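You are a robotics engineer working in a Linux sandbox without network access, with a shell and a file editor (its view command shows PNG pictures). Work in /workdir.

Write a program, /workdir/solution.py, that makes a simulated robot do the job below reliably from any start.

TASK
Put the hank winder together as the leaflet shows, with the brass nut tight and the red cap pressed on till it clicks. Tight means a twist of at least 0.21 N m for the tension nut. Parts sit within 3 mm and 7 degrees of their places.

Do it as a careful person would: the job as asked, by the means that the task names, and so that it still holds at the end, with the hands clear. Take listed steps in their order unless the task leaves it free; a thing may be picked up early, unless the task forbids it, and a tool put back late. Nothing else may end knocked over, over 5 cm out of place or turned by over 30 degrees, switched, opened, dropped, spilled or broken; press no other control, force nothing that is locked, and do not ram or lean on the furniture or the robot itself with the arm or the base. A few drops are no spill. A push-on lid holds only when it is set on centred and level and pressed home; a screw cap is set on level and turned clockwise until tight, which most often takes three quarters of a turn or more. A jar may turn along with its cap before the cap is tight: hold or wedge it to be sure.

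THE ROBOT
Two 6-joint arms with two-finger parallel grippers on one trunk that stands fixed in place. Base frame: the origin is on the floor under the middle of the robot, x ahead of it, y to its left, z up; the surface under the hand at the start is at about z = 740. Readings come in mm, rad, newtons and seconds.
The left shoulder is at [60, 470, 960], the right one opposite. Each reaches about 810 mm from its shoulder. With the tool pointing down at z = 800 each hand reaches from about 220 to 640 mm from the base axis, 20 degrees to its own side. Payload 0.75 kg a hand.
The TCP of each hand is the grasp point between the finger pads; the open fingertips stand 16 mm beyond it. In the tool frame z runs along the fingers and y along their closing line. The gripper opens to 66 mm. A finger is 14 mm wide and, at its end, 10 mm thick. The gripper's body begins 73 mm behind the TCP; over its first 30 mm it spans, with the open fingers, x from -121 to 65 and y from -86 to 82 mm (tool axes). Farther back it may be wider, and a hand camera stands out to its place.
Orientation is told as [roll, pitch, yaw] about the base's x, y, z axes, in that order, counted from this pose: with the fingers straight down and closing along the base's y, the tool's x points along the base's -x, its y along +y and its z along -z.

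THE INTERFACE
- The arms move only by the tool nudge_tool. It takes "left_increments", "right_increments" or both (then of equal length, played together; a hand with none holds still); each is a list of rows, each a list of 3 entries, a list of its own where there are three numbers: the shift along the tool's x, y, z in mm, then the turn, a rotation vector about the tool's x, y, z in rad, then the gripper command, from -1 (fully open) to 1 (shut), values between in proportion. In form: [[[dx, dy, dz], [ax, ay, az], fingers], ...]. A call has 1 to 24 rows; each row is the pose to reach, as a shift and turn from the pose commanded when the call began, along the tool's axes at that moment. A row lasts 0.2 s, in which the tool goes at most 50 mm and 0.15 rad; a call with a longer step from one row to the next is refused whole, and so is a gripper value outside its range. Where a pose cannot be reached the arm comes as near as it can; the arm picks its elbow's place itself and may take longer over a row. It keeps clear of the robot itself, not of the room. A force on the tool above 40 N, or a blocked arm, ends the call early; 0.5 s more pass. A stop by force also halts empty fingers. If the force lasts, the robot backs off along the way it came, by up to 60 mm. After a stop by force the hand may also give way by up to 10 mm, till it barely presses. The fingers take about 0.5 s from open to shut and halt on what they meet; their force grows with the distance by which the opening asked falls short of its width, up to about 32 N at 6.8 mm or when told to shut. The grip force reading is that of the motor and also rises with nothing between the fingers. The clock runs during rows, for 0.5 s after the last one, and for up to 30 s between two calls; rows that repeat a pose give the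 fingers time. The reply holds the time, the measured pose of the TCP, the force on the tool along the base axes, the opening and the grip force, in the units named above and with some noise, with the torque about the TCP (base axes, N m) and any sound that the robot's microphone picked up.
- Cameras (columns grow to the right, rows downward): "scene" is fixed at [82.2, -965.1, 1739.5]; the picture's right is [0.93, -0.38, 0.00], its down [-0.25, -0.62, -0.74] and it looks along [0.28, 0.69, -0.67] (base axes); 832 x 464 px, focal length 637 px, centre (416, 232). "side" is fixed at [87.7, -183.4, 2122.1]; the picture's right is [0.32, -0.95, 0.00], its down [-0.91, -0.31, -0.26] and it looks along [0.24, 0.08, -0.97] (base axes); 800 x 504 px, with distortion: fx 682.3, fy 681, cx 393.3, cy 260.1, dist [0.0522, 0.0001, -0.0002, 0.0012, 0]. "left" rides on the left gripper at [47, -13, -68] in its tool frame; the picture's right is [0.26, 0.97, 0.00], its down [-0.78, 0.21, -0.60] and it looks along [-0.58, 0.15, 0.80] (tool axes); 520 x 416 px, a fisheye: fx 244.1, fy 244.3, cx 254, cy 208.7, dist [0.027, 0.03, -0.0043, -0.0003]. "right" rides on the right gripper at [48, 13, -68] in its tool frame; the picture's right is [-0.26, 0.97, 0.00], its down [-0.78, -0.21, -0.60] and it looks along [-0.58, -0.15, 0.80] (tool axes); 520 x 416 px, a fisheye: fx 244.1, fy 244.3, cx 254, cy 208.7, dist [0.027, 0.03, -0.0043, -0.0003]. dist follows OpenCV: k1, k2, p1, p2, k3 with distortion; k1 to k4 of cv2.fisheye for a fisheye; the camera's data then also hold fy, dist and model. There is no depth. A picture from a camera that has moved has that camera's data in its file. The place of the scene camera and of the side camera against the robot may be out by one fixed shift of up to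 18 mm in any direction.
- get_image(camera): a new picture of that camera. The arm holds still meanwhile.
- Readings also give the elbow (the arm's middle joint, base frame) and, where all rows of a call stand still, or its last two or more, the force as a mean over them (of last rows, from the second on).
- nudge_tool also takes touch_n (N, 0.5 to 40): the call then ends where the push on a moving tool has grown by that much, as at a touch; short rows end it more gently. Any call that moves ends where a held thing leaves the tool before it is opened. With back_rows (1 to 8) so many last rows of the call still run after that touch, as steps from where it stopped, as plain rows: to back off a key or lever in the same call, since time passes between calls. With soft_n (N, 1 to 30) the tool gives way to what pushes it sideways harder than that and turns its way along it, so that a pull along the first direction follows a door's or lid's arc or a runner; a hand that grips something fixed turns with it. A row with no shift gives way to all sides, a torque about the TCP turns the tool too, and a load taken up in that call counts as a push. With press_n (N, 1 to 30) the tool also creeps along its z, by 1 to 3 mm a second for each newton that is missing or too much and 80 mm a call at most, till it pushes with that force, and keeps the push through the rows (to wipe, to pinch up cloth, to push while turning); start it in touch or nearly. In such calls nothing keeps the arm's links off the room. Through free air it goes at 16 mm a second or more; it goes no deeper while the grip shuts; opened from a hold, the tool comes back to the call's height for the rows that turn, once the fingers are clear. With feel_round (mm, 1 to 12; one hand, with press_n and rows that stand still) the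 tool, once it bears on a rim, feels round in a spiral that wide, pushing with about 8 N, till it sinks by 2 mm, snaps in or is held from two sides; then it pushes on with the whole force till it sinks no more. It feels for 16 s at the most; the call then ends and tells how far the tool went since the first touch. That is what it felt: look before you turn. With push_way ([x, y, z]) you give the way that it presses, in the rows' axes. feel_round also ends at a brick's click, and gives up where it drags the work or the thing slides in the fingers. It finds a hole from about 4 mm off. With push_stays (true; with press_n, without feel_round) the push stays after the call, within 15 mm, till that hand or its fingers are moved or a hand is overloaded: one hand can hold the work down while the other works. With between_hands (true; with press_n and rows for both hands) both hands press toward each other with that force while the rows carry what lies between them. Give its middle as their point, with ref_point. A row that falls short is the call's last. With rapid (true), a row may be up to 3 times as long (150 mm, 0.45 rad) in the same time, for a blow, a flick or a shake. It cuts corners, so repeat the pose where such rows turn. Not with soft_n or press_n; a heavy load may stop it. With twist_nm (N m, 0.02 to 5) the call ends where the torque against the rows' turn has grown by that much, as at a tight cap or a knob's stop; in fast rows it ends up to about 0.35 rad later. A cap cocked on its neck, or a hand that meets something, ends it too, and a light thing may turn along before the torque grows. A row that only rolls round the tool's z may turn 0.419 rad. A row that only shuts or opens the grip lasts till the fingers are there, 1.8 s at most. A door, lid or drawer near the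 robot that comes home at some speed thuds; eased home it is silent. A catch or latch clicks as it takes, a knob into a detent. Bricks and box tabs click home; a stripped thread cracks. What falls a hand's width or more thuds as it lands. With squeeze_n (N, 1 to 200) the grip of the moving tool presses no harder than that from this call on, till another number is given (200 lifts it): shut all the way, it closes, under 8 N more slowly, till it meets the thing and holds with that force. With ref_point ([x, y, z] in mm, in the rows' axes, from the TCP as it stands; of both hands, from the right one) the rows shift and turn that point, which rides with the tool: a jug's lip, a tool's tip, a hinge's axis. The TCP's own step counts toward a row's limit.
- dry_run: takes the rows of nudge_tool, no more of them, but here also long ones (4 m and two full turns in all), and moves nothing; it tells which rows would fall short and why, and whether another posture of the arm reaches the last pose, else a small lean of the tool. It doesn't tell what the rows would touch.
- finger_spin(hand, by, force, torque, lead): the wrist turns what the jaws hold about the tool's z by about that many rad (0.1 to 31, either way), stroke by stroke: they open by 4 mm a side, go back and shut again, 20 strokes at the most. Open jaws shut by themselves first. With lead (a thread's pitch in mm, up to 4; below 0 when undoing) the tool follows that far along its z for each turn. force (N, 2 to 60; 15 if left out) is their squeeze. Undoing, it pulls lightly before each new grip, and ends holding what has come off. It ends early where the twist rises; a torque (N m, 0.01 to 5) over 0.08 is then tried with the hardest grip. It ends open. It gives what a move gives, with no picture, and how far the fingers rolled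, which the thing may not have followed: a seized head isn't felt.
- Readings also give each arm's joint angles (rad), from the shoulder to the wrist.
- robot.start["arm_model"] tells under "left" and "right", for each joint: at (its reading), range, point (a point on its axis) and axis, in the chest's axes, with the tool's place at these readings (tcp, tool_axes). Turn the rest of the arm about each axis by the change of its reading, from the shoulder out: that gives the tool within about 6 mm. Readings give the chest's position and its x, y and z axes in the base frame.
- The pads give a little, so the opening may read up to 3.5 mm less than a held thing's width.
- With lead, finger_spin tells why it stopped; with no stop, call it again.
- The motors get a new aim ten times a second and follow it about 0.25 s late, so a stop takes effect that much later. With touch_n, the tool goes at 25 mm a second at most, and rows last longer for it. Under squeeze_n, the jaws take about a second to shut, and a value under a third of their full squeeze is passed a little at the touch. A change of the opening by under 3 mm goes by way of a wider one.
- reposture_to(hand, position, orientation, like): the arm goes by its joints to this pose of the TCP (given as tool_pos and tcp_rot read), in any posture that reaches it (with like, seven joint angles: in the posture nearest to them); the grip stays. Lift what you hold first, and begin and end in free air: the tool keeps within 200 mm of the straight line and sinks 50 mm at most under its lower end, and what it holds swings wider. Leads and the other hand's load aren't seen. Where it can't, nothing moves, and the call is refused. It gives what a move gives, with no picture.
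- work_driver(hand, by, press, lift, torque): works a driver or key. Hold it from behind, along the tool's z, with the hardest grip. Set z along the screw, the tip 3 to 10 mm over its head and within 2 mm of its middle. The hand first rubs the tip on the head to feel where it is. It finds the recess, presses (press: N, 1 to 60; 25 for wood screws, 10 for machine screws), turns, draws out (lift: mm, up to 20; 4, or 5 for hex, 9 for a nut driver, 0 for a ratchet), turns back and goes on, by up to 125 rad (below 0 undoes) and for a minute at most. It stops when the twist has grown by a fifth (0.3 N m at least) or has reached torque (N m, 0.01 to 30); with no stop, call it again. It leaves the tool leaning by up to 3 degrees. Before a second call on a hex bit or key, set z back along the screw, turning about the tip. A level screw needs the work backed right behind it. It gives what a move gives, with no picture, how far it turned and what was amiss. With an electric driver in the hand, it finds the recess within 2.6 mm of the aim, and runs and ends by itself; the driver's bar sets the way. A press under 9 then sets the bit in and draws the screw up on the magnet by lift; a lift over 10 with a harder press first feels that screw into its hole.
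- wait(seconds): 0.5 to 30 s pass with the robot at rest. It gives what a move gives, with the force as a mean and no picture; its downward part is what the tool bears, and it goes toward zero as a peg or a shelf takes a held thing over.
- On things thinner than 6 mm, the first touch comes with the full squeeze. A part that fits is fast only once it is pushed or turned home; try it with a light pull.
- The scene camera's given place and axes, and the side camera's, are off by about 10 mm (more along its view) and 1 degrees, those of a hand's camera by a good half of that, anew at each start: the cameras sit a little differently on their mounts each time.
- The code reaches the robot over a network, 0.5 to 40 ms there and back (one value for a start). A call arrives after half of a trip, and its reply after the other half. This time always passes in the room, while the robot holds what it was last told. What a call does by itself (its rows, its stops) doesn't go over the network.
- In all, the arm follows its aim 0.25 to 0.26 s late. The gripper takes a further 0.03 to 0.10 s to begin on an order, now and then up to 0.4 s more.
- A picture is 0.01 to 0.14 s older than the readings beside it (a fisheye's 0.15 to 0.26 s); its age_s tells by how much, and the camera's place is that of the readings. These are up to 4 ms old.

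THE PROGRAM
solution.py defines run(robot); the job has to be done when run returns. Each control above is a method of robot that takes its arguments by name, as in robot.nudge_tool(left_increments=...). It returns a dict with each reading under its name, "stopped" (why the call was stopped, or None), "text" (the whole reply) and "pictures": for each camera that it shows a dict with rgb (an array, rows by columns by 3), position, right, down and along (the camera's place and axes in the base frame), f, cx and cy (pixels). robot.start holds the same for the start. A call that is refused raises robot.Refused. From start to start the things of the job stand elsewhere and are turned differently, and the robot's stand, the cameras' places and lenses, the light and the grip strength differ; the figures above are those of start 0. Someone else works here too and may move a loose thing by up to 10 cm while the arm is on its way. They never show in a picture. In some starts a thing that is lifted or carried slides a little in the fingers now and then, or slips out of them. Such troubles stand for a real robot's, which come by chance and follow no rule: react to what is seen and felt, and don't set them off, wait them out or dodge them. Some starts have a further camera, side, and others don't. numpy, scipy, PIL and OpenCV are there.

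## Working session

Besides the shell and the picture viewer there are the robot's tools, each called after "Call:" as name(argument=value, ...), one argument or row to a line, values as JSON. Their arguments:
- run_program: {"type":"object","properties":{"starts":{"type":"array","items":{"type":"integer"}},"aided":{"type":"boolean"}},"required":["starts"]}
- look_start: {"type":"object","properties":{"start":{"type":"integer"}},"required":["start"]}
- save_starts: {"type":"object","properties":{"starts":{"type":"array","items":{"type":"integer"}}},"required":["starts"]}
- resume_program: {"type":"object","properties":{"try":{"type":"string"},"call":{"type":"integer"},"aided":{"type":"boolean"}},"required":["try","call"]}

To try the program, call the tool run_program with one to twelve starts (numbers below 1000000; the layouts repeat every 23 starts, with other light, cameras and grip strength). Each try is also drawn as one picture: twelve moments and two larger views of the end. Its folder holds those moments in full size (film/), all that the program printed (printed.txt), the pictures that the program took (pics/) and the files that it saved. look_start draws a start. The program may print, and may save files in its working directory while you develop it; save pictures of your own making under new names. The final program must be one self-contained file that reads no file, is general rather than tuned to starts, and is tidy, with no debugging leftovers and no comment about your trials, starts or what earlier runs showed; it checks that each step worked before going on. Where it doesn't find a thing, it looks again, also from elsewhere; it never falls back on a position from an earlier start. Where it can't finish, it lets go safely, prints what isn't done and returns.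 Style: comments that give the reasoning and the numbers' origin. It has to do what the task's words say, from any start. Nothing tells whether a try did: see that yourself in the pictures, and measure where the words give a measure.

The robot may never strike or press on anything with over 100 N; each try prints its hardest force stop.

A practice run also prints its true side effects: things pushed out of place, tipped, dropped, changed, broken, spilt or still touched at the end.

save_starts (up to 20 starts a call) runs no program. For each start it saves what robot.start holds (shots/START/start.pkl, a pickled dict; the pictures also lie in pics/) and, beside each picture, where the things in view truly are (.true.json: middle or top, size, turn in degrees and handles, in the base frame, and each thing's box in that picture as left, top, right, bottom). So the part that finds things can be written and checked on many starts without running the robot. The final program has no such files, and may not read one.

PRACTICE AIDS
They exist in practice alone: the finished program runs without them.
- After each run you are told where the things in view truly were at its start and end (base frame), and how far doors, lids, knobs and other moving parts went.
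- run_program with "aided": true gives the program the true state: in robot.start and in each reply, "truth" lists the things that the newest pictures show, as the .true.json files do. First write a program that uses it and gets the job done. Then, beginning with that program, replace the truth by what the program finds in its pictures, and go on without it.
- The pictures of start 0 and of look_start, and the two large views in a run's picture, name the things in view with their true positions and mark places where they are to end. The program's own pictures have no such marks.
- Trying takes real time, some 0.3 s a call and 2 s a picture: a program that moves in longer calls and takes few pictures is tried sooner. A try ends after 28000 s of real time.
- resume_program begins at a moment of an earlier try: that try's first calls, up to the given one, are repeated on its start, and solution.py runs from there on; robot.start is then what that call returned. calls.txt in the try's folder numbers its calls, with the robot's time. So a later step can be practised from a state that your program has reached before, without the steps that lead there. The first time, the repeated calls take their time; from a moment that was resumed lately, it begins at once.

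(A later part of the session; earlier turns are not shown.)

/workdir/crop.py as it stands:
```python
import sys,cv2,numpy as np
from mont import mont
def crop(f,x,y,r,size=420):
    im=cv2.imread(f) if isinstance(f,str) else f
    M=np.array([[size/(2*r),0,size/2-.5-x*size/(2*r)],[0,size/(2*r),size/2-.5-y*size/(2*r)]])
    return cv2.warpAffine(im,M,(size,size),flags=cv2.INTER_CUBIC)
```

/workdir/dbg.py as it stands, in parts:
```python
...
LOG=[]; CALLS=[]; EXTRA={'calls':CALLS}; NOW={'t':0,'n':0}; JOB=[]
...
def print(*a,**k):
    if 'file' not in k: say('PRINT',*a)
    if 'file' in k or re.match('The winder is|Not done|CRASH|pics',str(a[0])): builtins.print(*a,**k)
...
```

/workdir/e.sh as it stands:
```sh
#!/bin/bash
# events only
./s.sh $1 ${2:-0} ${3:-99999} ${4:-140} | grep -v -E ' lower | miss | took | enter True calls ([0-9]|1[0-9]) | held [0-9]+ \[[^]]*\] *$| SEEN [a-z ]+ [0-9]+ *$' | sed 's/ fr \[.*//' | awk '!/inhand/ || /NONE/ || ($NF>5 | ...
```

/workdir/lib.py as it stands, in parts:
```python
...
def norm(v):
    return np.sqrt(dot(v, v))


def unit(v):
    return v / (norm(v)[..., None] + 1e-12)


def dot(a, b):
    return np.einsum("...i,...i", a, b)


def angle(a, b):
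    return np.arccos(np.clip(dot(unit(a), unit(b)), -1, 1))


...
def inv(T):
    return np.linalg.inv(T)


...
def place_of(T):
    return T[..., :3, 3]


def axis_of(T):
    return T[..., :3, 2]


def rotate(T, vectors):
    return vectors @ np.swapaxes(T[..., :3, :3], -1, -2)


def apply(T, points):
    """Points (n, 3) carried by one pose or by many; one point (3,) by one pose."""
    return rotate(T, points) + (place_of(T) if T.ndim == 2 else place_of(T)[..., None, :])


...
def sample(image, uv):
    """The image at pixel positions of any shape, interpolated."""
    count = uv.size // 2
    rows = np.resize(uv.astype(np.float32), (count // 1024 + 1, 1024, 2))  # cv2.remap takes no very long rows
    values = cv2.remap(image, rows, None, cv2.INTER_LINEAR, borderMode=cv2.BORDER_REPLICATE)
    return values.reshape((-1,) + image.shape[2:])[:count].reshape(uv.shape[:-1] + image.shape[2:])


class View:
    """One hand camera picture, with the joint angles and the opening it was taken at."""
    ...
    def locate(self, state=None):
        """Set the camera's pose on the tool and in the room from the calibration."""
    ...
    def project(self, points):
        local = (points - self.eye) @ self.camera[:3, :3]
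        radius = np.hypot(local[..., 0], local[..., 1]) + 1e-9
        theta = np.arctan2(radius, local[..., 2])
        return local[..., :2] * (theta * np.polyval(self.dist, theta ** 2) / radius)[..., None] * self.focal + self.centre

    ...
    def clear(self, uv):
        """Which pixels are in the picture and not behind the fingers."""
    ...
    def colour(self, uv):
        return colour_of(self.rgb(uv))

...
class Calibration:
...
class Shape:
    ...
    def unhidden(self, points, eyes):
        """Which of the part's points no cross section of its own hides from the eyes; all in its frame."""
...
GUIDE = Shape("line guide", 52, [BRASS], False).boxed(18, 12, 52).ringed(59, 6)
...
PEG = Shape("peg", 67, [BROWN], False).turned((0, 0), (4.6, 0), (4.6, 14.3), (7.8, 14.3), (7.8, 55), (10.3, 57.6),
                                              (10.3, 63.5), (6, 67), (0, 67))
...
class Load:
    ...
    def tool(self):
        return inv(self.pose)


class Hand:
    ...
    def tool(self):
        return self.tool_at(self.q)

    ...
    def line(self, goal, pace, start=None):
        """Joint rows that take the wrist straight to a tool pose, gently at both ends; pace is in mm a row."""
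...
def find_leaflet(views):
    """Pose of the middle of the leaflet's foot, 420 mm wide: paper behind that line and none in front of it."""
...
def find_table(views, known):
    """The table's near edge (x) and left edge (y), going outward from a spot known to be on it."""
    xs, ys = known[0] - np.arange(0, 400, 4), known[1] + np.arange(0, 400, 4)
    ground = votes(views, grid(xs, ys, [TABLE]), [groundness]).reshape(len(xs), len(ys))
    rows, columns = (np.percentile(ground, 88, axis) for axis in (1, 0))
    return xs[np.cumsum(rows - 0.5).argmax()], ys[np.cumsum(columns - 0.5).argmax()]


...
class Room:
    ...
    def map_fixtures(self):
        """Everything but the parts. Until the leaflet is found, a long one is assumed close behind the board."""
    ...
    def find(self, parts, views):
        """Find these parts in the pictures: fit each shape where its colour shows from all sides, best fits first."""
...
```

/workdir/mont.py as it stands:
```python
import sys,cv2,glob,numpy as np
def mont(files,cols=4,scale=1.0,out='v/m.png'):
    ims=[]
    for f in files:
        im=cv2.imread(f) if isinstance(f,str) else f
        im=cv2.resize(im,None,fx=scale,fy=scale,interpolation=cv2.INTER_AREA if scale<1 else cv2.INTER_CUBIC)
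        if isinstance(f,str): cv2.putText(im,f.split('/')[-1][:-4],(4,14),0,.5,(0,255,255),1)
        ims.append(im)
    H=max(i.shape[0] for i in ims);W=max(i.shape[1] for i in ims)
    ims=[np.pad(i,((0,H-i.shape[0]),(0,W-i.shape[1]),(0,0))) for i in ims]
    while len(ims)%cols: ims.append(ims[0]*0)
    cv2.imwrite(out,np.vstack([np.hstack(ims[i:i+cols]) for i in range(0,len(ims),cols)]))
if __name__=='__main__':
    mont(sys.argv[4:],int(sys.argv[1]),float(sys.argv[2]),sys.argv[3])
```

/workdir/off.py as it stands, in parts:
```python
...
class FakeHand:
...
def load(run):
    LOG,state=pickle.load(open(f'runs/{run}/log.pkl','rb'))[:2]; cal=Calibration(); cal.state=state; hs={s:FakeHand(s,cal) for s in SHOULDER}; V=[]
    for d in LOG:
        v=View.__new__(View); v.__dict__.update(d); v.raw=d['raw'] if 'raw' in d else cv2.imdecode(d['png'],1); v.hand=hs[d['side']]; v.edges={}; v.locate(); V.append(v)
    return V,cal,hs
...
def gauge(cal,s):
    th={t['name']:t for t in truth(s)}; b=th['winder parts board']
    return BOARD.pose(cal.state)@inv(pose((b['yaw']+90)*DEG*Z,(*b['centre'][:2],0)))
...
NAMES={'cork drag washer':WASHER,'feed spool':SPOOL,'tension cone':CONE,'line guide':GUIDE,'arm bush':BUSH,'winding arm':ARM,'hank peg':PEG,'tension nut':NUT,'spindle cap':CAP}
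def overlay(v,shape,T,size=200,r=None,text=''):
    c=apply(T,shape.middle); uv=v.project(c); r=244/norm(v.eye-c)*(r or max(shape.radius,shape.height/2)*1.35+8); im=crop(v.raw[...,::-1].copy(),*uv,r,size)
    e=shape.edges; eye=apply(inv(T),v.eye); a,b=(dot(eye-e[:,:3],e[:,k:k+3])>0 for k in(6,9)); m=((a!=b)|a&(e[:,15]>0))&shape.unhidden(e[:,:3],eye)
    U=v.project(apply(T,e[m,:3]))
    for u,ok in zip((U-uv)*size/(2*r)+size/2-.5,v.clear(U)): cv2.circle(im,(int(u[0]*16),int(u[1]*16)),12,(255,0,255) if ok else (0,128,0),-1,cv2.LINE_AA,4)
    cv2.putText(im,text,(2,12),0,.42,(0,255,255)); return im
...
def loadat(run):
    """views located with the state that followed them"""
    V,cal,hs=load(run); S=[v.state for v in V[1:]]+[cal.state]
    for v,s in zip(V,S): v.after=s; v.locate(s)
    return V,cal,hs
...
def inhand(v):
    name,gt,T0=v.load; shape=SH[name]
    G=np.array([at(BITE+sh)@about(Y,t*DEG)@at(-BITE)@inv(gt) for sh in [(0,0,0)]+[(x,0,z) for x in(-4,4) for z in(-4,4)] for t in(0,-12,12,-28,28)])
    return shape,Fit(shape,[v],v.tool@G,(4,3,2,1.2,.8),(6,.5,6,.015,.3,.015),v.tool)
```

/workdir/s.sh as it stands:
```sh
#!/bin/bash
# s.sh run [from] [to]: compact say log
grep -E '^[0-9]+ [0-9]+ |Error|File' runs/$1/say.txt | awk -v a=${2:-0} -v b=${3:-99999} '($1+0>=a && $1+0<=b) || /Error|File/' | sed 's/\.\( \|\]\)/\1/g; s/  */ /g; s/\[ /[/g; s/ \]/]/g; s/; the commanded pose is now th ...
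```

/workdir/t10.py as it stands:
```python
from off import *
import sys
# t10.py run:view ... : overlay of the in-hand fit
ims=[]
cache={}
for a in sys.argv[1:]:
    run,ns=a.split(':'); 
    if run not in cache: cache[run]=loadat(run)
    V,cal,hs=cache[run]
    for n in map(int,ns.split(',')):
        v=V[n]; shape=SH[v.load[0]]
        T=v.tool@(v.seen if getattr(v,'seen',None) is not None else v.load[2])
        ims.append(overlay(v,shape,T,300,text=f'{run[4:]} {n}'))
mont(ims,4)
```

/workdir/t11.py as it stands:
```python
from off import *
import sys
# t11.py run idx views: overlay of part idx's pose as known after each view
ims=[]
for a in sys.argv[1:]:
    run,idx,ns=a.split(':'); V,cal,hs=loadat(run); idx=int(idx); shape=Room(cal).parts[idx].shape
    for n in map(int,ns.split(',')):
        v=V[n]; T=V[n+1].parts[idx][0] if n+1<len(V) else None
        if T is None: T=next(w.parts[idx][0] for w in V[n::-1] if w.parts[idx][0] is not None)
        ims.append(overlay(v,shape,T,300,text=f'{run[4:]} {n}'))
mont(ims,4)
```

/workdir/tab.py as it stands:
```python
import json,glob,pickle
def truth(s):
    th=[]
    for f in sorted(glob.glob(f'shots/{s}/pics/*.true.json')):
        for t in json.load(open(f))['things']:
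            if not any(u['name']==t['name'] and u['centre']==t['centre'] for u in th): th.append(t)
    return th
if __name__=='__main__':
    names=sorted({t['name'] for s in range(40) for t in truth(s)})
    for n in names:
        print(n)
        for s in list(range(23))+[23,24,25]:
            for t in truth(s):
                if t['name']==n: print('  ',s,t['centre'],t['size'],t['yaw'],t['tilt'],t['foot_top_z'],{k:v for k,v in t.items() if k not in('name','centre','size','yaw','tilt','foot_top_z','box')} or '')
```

```bash
cd /workdir; ./s.sh 016_start3 100 168; ./e.sh 016_start11 | head -30; ./s.sh 016_start11 185 222
```

```text
100 256 MOVE 23 spool [481.3 99.5 769.3] tilt 0 r lean -40 z 20 cost 1.2 final
109 269 PRINT The spool: the fingers are held up.
111 272 MOVE 24 spool [481.1 99.5 769.4] tilt 0 r lean -40 z 20 cost 1.2 final
118 283 miss [-1.1 -0.1 -0.6]
120 286 took w 55.1
124 298 inhand 25 [-1 -0.1 3.2] tilt 3.6 
134 310 lower enter 2.5 from [0 -0.3 11.6] to [-0.7 -1.5 -0] F 3
134 310 enter True calls 10 fr [1 1.2 0.8 1.5 0.8 1]
137 316 lower insert 12 from [0 0 52.6] to [1.1 0.2 32.5] F 12
139 318 lower insert 3 from [1.1 0.2 39.5] to [0.9 0.2 39.1] F 6
140 318 held 26 [0.4 -1.2 39.4] DOUBT
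143 322 inhand 27 [-0.1 -0.1 11.1] tilt 7.1 
145 325 inhand 28 [-0.2 -0 7.9] tilt -7.0 
147 328 inhand 29 [-0.8 0.4 -0.1] tilt 0.7 
155 337 lower enter 2.5 from [-0.2 -0.2 12] to [0.5 -0 1.9] F 2
155 337 enter True calls 8 fr [1.2 1.3 0.6 1.5 0.8 0.7]
157 340 lower insert 12 from [0 0 54.5] to [2.4 1.8 46.8] F 10
159 342 lower insert 3 from [2.4 1.8 53.8] to [2.3 1.7 53.8] F 6
168 362 NOT SEEN spool 30 +5
168 362 PRINT The spool: it is not seen in its place.
3 7 plates [463.9 -4.1 0.1 472.2 -364.2 0.1]
61 184 survey 19 leaflet [688 -86 740] missing []
69 222 search 22 ['cork washer [495.4 -110.8 754.9] tilt 0']
69 222 PRINT The cork washer: not where it was: cork washer.
71 227 MOVE 22 cork washer [495.6 -110.5 755] tilt 0 r lean -0 z 6 cost 0.5 final
109 281 MOVE 26 spool [448.8 141 769.3] tilt 0 r lean -45 z 20 cost 1.7 final
149 351 MOVE 30 cone [351.9 96.1 757.4] tilt 0 r lean -20 z 8 cost 0.9 final
185 400 MOVE 34 nut [323.8 -172.6 751.8] tilt 17 r lean 10 z 11 cost 0.1 final
207 432 ! r heard: thud
213 443 NOT SEEN nut 37 +4
213 443 PRINT The nut: it is not seen in its place.
267 572 search 61 ['nut NONE']
267 572 PRINT The nut: it is not to be found.
323 716 search 82 ['nut NONE']
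323 716 PRINT The nut: it is not to be found.
377 850 search 103 ['nut NONE']
377 850 PRINT The nut: it is not to be found.
435 997 search 124 ['nut NONE']
435 997 PRINT The nut: it is not to be found.
487 1120 search 145 ['nut NONE']
487 1120 PRINT The nut: it is not to be found.
542 1255 search 166 ['nut NONE']
542 1255 PRINT The nut: it is not to be found.
598 1393 search 187 ['nut NONE']
598 1393 PRINT The nut: it is not to be found.
611 1433 search 191 ['nut [561.8 -129.8 757.3] tilt 96']
616 1455 PRINT The nut: no way to take hold of it at [566 -126 759].
670 1589 search 213 ['nut NONE']
670 1589 PRINT The nut: it is not to be found.
729 1745 search 234 ['nut NONE']
185 400 MOVE 34 nut [323.8 -172.6 751.8] tilt 17 r lean 10 z 11 cost 0.1 final
191 409 miss [1 1.2 0.3]
193 413 took w 30.0
196 420 inhand 35 [-2.8 -1 5.6] tilt -3.2 
204 428 lower enter 2.5 from [0 -0 12.9] to [0.3 0.4 1.7] F 5
204 428 enter True calls 8 fr [0.9 1.1 0.7 1.8 0.8 1.6]
204 428 lower insert 3 from [0 0 -0.3] to [0 0 -0.3] F 5
205 428 held 36 [0.4 -0.3 -0.3] 
207 432 ! r heard: thud
213 443 NOT SEEN nut 37 +4
213 443 PRINT The nut: it is not seen in its place.
```

```bash
cd /workdir; cat > t15.py <<'E'
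from off import *
import sys
# t15.py run:views  raw pictures
ims=[];cache={}
for a in sys.argv[1:]:
    run,ns=a.split(':')
    if run not in cache: cache[run]=loadat(run)
    for n in map(int,ns.split(',')):
        im=cache[run][0][n].raw[...,::-1].copy(); cv2.putText(im,f'{run[4:]} {n}',(2,14),0,.5,(0,255,255)); ims.append(im)
mont(ims,3)
E
python t11.py 016_start11:3:34; cp v/m.png v/m0.png; python t10.py 016_start11:35,36; cp v/m.png v/m1.png;  python t15.py 016_start11:34,35,36,37 ; python - <<'E'
import cv2,numpy as np
a,b,c=[cv2.imread(f'/workdir/v/{n}.png') for n in('m0','m1','m')]
top=np.hstack([a[:,:300],b[:,:600]]); top=np.pad(top,((0,0),(0,c.shape[1]-900),(0,0)))
cv2.imwrite('/workdir/v/m.png',np.vstack([top,c]))
E
python -c "
from tab import truth
for t in truth(11):
    if 'nut' in t['name']: print(t)"
```

```text
{'name': 'tension nut', 'centre': [319.0, -176.0, 751.0], 'size': [32.0, 32.0, 19.0], 'yaw': -175.0, 'tilt': 13, 'foot_top_z': [738.0, 765.0], 'box': [60, 24, 97, 62]}
```

View /workdir/v/m.png

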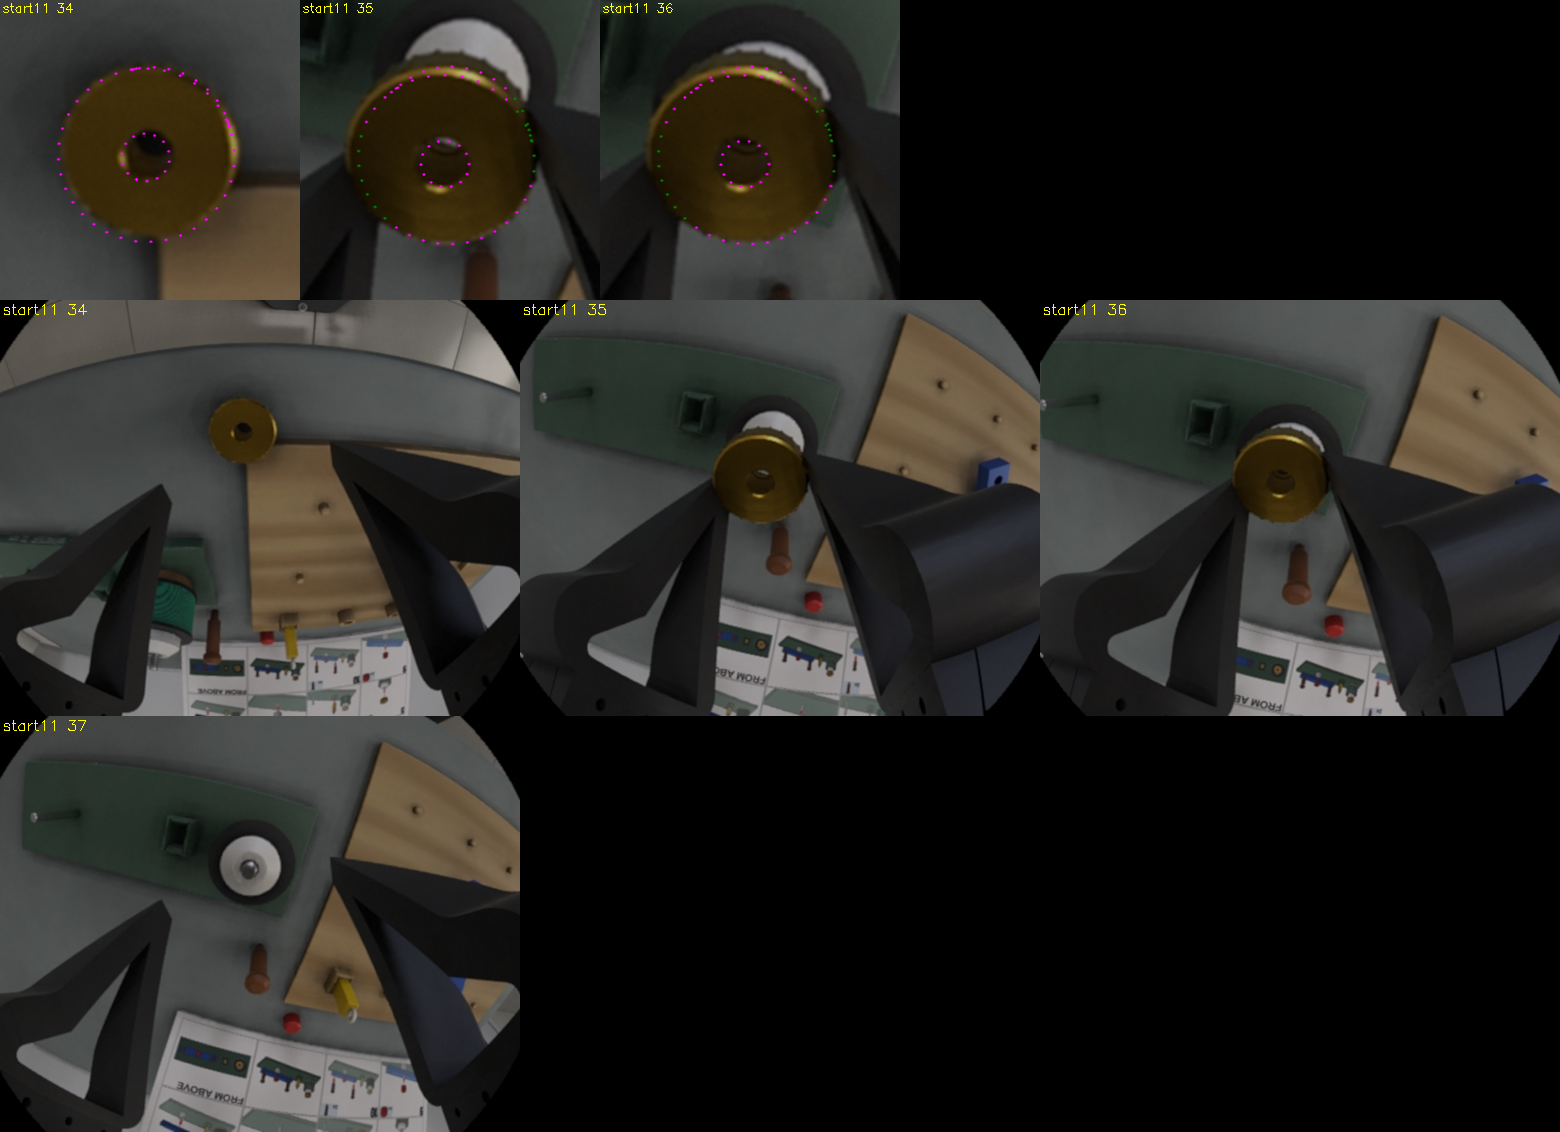

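```bash
cd /workdir; cat > ih.py <<'E'
from off import *
import glob,os
def dataset(pattern='01[4-9]_start*',fresh=False):
    out=[]
    for f in sorted(glob.glob(f'runs/{pattern}/log.pkl')):
        run=f.split('/')[1]; LOG,state=pickle.load(open(f,'rb'))[:2]
        S=[d['state'] for d in LOG[1:]]+[state]
        for n,(d,s) in enumerate(zip(LOG,S)):
            if d.get('load'): out.append(dict(d,run=run,n=n,after=s))
    return out
def view(d):
    cal=Calibration(); cal.state=d['after']; v=View.__new__(View); v.__dict__.update(d); v.raw=cv2.imdecode(d['png'],1); v.hand=FakeHand(d['side'],cal); v.edges={}; v.locate(); return v
if __name__=='__main__':
    D=dataset(); pickle.dump(D,open('v/inhand.pkl','wb')); print(len(D))
    from collections import Counter
    print(Counter((d['load'][0],'seen' in d) for d in D))
E
python ih.py; python -c "import matplotlib; print(matplotlib.__version__)"
```

```text
512
Counter({('line guide', False): 144, ('winding arm', True): 30, ('peg', True): 30, ('spool', True): 29, ('peg', False): 28, ('bush', True): 26, ('line guide', True): 25, ('nut', True): 25, ('red cap', True): 23, ('spool', False): 22, ('nut', False): 21, ('cone', True): 20, ('cork washer', False): 19, ('cone', False): 19, ('winding arm', False): 18, ('cork washer', True): 15, ('bush', False): 12, ('red cap', False): 6})Traceback (most recent call last):
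  File "<string>", line 1, in <module>
    import matplotlib; print(matplotlib.__version__)
    ^^^^^^^^^^^^^^^^^
ModuleNotFoundError: No module named 'matplotlib'
```

```bash
cd /workdir; cat > t16.py <<'E'
from ih import *
D=[d for d in pickle.load(open('v/inhand.pkl','rb')) if 'seen' in d]
ims=[]
for name,shape in SH.items():
    C=[];R=[]
    for d in D:
        if d['load'][0]!=name: continue
        v=view(d); P=d['seen'] if d['seen'] is not None else d['load'][2]
        if norm(place_of(P@inv(d['load'][1]) if 0 else P)-place_of(inv(d['load'][1])))>6: continue
        T=v.tool@P; p=apply(T,shape.faces[:,:3]); nn=rotate(T,shape.faces[:,3:]); s=unit(v.eye-p)
        m=(dot(s,nn)>.45)&v.clear(v.project(p))&shape.unhidden(shape.faces[:,:3],apply(inv(T),v.eye))
        uv=v.project(p[m]); C.append(v.colour(uv)); R.append(sample(v.raw,uv))
    C=np.vstack(C); R=np.vstack(R)
    for k in(0,1):
        im=np.full((250,250,3),255,np.uint8)
        f=lambda c,b:(int(125+c*60),int(70-b*50))
        for g in np.arange(-2,2.1,.5): cv2.line(im,f(g,2),f(g,-4),(225,)*3 if g else (150,)*3)
        for g in range(-3,2): cv2.line(im,f(-3,g),f(3,g),(225,)*3 if g else (150,)*3)
        for c in C[::max(1,len(C)//3000)]: x,y=f(c[k],c[2]); im[np.clip(y,0,249),np.clip(x,0,249)]=(0,0,0)
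        for r in shape.paints: cv2.rectangle(im,f(r[k][0],r[2][0]),f(r[k][1],r[2][1]),(0,0,255))
        cv2.putText(im,name+(' R/G',' G/B')[k],(2,12),0,.45,(255,0,0)); ims.append(im)
mont(ims,6)
E
python t16.py
```

```text
(no output)
```

View /workdir/v/m.png

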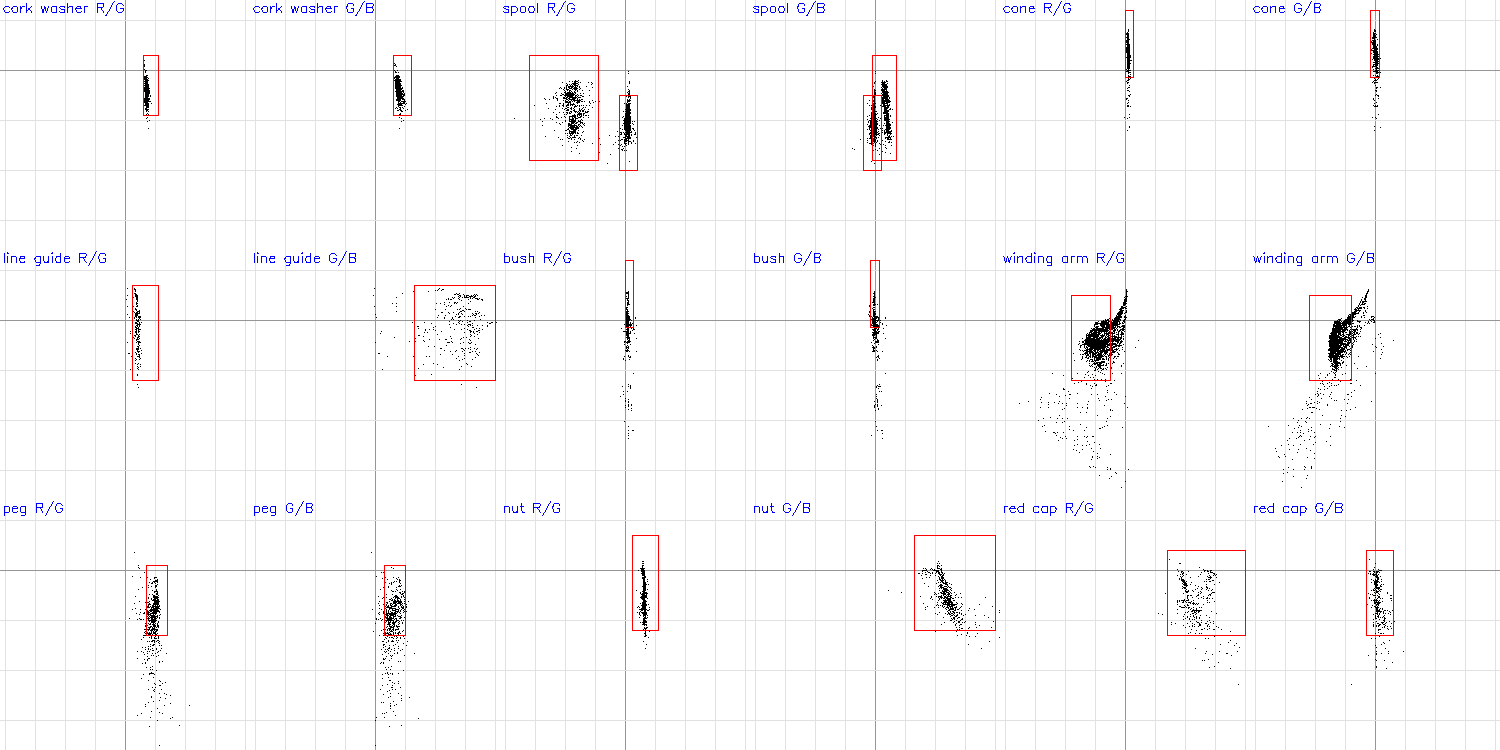

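```bash
cd /workdir; cat > t17.py <<'E'
from ih import *
D=pickle.load(open('v/inhand.pkl','rb'))
def show(d,T=None,size=500,shape=None):
    v=view(d); shape=shape or SH[d['load'][0]]; v.raw=(255*(v.raw/255.)**.6).astype(np.uint8)
    P=d.get('seen'); P=d['load'][2] if P is None else P
    return overlay(v,shape,v.tool@(P if T is None else T),size,text=f"{d['run'][4:]} {d['n']}")
def get(run,n): return next(d for d in D if d['run']==run and d['n']==n)
if __name__=='__main__':
    lean=lambda d:np.degrees(np.arctan2(-d['load'][1][0,2]-d['load'][1][1,2],-d['load'][1][2,2]))
    for nm in('spool','nut'): print([(d['run'],d['n'],round(lean(d))) for d in D if d['load'][0]==nm and 'seen' in d and d['run']>'016'])
    S=[d for d in D if d['load'][0]=='spool' and 'seen' in d and d['run']>'016']; N=[d for d in D if d['load'][0]=='nut' and 'seen' in d and d['run']>'016']
    S.sort(key=lean); N.sort(key=lean)
    mont([show(d) for d in (S[0],S[len(S)//2],S[-1],N[0],N[2],N[-3])],3)
E
python t17.py
```

```text
[('016_start0', 28, -45), ('016_start0', 29, -56), ('016_start0', 31, -57), ('016_start0', 33, -54), ('016_start1', 28, -45), ('016_start1', 31, 0), ('016_start11', 27, -45), ('016_start13', 44, -15), ('016_start13', 47, 0), ('016_start14', 24, -25), ('016_start14', 26, -23), ('016_start3', 25, -40), ('016_start3', 27, -43), ('016_start3', 28, -50), ('016_start3', 29, -43), ('016_start3', 55, 0), ('016_start4', 24, -10), ('016_start4', 27, -10), ('016_start5', 24, -25), ('016_start6', 25, -45), ('016_start6', 26, -56), ('016_start6', 29, -5), ('016_start7', 24, -5), ('016_start7', 27, -10), ('016_start8', 29, -40), ('016_start8', 30, -49), ('016_start8', 31, -43), ('016_start8', 34, -20), ('016_start9', 25, -30)]
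[('016_start0', 40, -30), ('016_start1', 42, -40), ('016_start11', 35, 10), ('016_start13', 55, 0), ('016_start14', 33, -10), ('016_start3', 66, 0), ('016_start3', 69, 0), ('016_start4', 35, 0), ('016_start4', 38, 0), ('016_start5', 38, 0), ('016_start5', 39, 5), ('016_start5', 47, 55), ('016_start6', 43, -25), ('016_start7', 39, -40), ('016_start7', 40, -42), ('016_start7', 42, -36), ('016_start7', 43, -56), ('016_start7', 51, -150), ('016_start7', 52, -159), ('016_start7', 56, 45), ('016_start7', 57, 38), ('016_start7', 60, 0), ('016_start8', 46, 15), ('016_start8', 47, 10), ('016_start9', 34, 55)]
```

View /workdir/v/m.png

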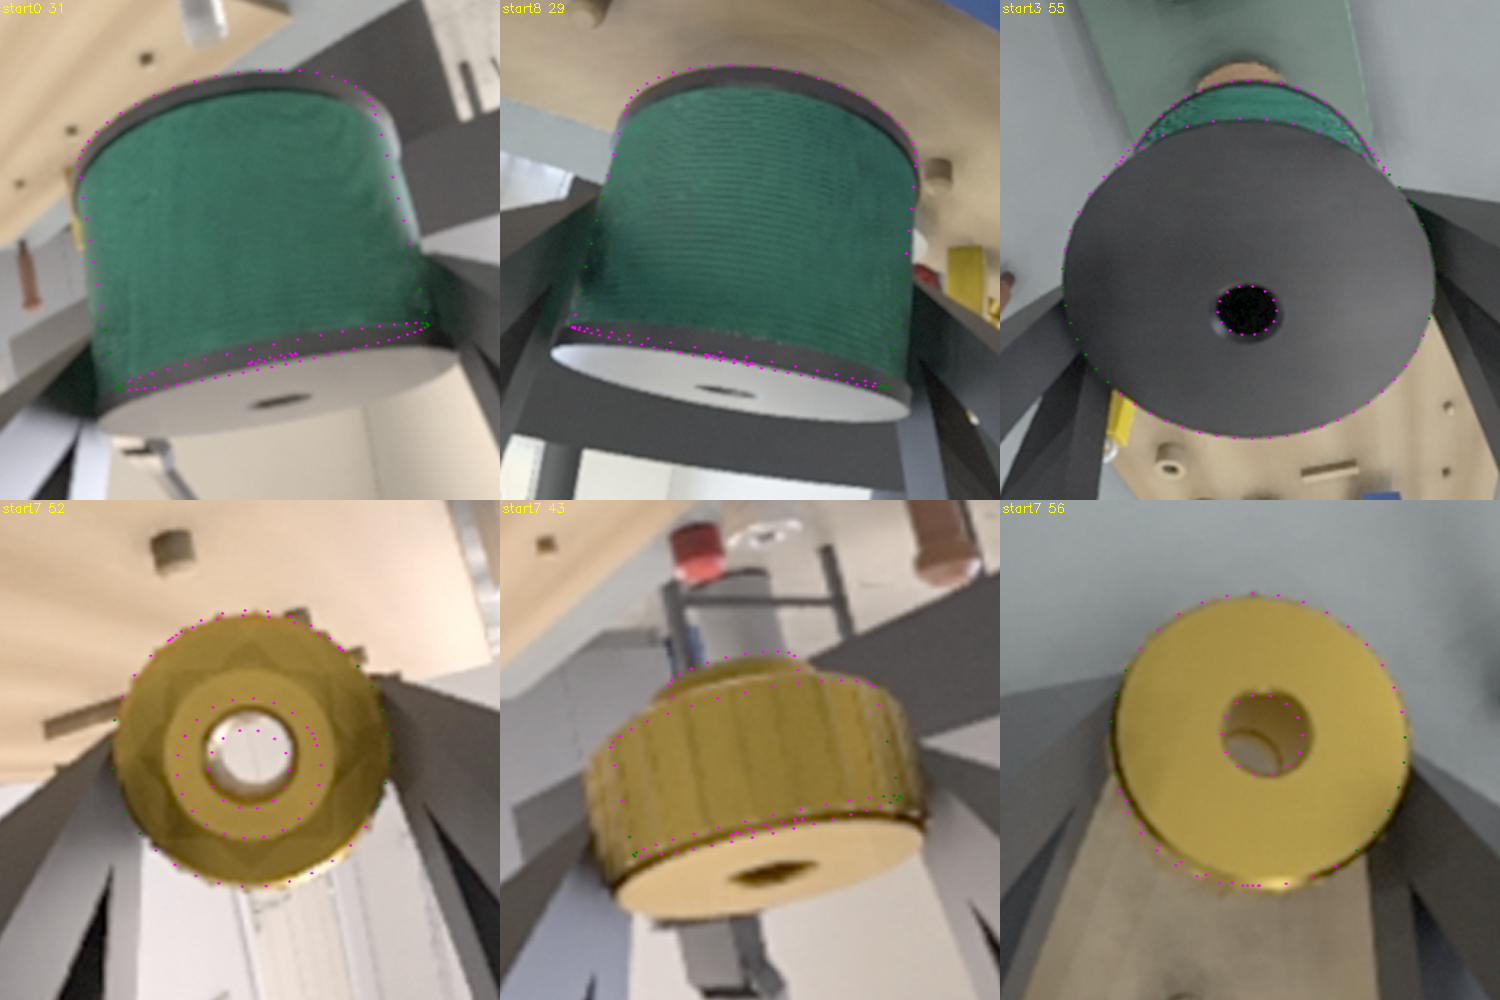

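```bash
cd /workdir; cp -r src /tmp/src_ctx4; cat t3.py | head -40; cat tab.py; sed -n 1,177p src/a_geometry.py | grep -n -A14 "^def finger"; grep -n "BITE\|TIPS\|^OPEN" src/a_geometry.py; ls runs/*/log.pkl | awk -F/ '{print $2}' | tr '\n' ' '
```

```text
from off import *
import time,os
def getroom(s):
    V,cal,hs=getrun(s); room=Room(cal)
    if hasattr(V[0],'parts'):
        n=next(k for k,v in enumerate(V) if any(p[0] is not None for p in v.parts)); cal.state=V[n].state; V=V[:n]; [v.locate() for v in V]
    else: V=[v for v in V if v.tag!='grip'][::1 if len(V)<30 or s in(0,22) else 3]
    fn=f'v/room{s}.pkl'
    if os.path.exists(fn):
        room.leaflet,room.near_edge,room.left_edge,P=pickle.load(open(fn,'rb')); room.map_fixtures()
        for p,T in zip(room.parts,P): p.pose=T
    else:
        room.leaflet=find_leaflet(V); room.near_edge, room.left_edge = find_table(V, place_of(room.board)); room.map_fixtures(); room.find(room.parts,V)
        pickle.dump((room.leaflet,room.near_edge,room.left_edge,[p.pose for p in room.parts]),open(fn,'wb'))
    return room,hs
def why(room,hs,p):
    sp=Space(room,p); shape=p.shape; T=p.pose
    if shape.round: T=frame(Z+1e-3*X,axis_of(T),place_of(T))
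    poses=np.concatenate([side@spins(shape) for side in([T,flipped(shape,T)] if shape.reversible else [T])])
    print(shape.name,p.middle.round(),'tilt',np.degrees(angle(axis_of(T),Z)).round(),'axis',axis_of(p.pose),'x',p.pose[:3,0],'leaflet',place_of(room.leaflet).round(),'from leaflet',apply(inv(room.leaflet),p.middle).round())
    for h in hs.values():
        n=np.zeros(6,int); leans=set()
        for hold in HOLDS[shape]:
          for lean in Planner.LEANS:
            g=Grasp(shape,hold,lean); t=poses@g.tool
            t=t[axis_of(t)[:,2]<-np.cos(62*DEG)]; n[0]+=len(t)
            t=t[room_to_limits(h.joints_for(t))>0]; n[1]+=len(t)
            t=t[room_to_limits(h.joints_for(at(60*Z)@t))>0]; n[2]+=len(t)
            t=t[sp.tight.gap(t,gripper_fingers(g.opening))>1]; n[3]+=len(t)
            t=t[sp.tight.gap(at(15*way_out(t))@t,gripper_fingers(g.opening))>1]; n[4]+=len(t)
            t=t[sp.body.gap(t,BODY)>3]; n[5]+=len(t)
            if len(t): leans.add(round(lean/DEG))
        print('  ',h.side,norm((p.middle-SHOULDER[h.side])[:2]).round(),n,sorted(leans))
if __name__=='__main__':
  for s,idx in((22,(8,9)),(0,(1,6,8,9)),(12,(4,))):
    room,hs=getroom(s)
    for i in idx: why(room,hs,room.parts[i])
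import json,glob,pickle
def truth(s):
    th=[]
    for f in sorted(glob.glob(f'shots/{s}/pics/*.true.json')):
        for t in json.load(open(f))['things']:
            if not any(u['name']==t['name'] and u['centre']==t['centre'] for u in th): th.append(t)
    return th
if __name__=='__main__':
    names=sorted({t['name'] for s in range(40) for t in truth(s)})
    for n in names:
        print(n)
        for s in list(range(23))+[23,24,25]:
            for t in truth(s):
                if t['name']==n: print('  ',s,t['centre'],t['size'],t['yaw'],t['tilt'],t['foot_top_z'],{k:v for k,v in t.items() if k not in('name','centre','size','yaw','tilt','foot_top_z','box')} or '')
172:def finger(side, width, step=8.0):
173-    """Rings of eight points round one finger, from the rail to the tip."""
174-    z = np.linspace(-73, 15.5, int(88.5 / step) + 1)
175-    x0, x1, y0, y1 = (np.interp(z, FINGER_SECTIONS[:, 0], column)[:, None] for column in FINGER_SECTIONS[:, 1:].T)
176-    u, v = np.array([[0, 0.5, 1, 1, 1, 0.5, 0, 0], [0, 0, 0, 0.5, 1, 1, 1, 0.5]])
177-    return np.stack([x0 + u * (x1 - x0), side * (width / 2 + y0 + v * (y1 - y0)), z[:, None] + 0 * u], -1)
164:OPEN = 66.0
165:BITE = np.array([3.5, 0, 11.5])  # between the fingers, 4 mm behind their tips; this point is put on a part's axis
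166:TIPS = np.array([3.5, 0, 15.5])
005_start0 006_start12 006_start19 006_start2 006_start9 007_start2 008_start0 008_start22 009_start1 009_start14 009_start16 009_start20 009_start21 009_start3 009_start4 009_start5 009_start6 009_start8 009_start9 010_start10 010_start17 011_start10 012_start10 013_start10 014_start10 014_start18 015_start10 015_start17 015_start2 016_start0 016_start1 016_start11 016_start13 016_start14 016_start3 016_start4 016_start5 016_start6 016_start7 016_start8 016_start9 old_start12 old_start19 old_start2 old_start9 
```

```bash
cd /workdir; sed -n 158,171p src/a_geometry.py; cat > reg.py <<'E'
from off import *
import sys,time,os
RUNS=['016_start%d'%s for s in(0,1,3,4,5,6,7,8,9,11,13,14)]+['015_start10','015_start17','015_start2','014_start18','009_start16','009_start20','009_start21','008_start22']
def survey(run):
    V,cal,hs=load(run); room=Room(cal)
    n=min(19,len(V)-1); cal.state=V[n].state if hasattr(V[n],'state') else cal.state; V=V[:n]
    for v in V: v.locate(); v.shaded=False
    fn=f'v/tab_{run}.pkl'
    if os.path.exists(fn): room.leaflet,room.near_edge,room.left_edge=pickle.load(open(fn,'rb'))
    else:
        room.leaflet=find_leaflet(V); room.near_edge,room.left_edge=find_table(V,place_of(room.board)); pickle.dump((room.leaflet,room.near_edge,room.left_edge),open(fn,'wb'))
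    room.map_fixtures(); return V,cal,hs,room
if __name__=='__main__':
  E=[]
  for run in (sys.argv[1:] or RUNS):
    s=int(run.split('start')[1]); V,cal,hs,room=survey(run); room.find(room.parts,V); G=gauge(cal,s); bad=[]
    for t in truth(s):
        sh=NAMES.get(t['name']) or (PEG if 'peg' in t['name'] else None)
        if sh is None: continue
        c=apply(G,np.array(t['centre'],float)); P=[p for p in room.parts if p.shape is sh and p.pose is not None]
        p=min(P,key=lambda p:norm(p.middle-c)) if P else None
        if p is None or norm(p.middle-c)>30: bad.append(sh.name+' MISSING'); continue
        e=p.middle-c-(Z*-6.5 if sh is GUIDE and t['tilt']<20 else 0); a=np.degrees(angle(axis_of(p.pose),Z)); dt=min(abs(a-t['tilt']),abs(180-a-t['tilt'])) if sh.reversible else abs(a-t['tilt'])
        E.append((norm(e),dt))
        if norm(e)>3.5 or dt>6: bad.append('%s %s tilt %.0f/%d'%(sh.name,e.round(0),a,t['tilt']))
    print(run,bad,flush=True)
  E=np.array(E); print(len(E),'median',np.median(E,0),'90%',np.percentile(E,90,0))
E
cp lib.py /tmp/lib_old.py; (OMP_NUM_THREADS=1 python reg.py > v/reg_old.txt 2>&1 &) ; sleep 45; cat v/reg_old.txt
```

```text
    return pose(turn, reading[side + "_tool_pos"]) @ POINTING_DOWN


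# ------------------------------------------------------------------------------------------------ the gripper
# Measured from the other hand's pictures, in tool axes. A finger is a thin wedge that widens toward the rail.

OPEN = 66.0
BITE = np.array([3.5, 0, 11.5])  # between the fingers, 4 mm behind their tips; this point is put on a part's axis
TIPS = np.array([3.5, 0, 15.5])
#                          z, x from, x to, y from, y to (y counts outward from half the opening)
FINGER_SECTIONS = np.array([[-73, -24, 24, 8, 30], [-55, -29, 29, 6.5, 27], [-45, -26, 28, 6, 26],
                            [-25, -17, 21, 4, 20], [15.5, -1.5, 9, 0, 2]])


016_start0 []
016_start1 []
```

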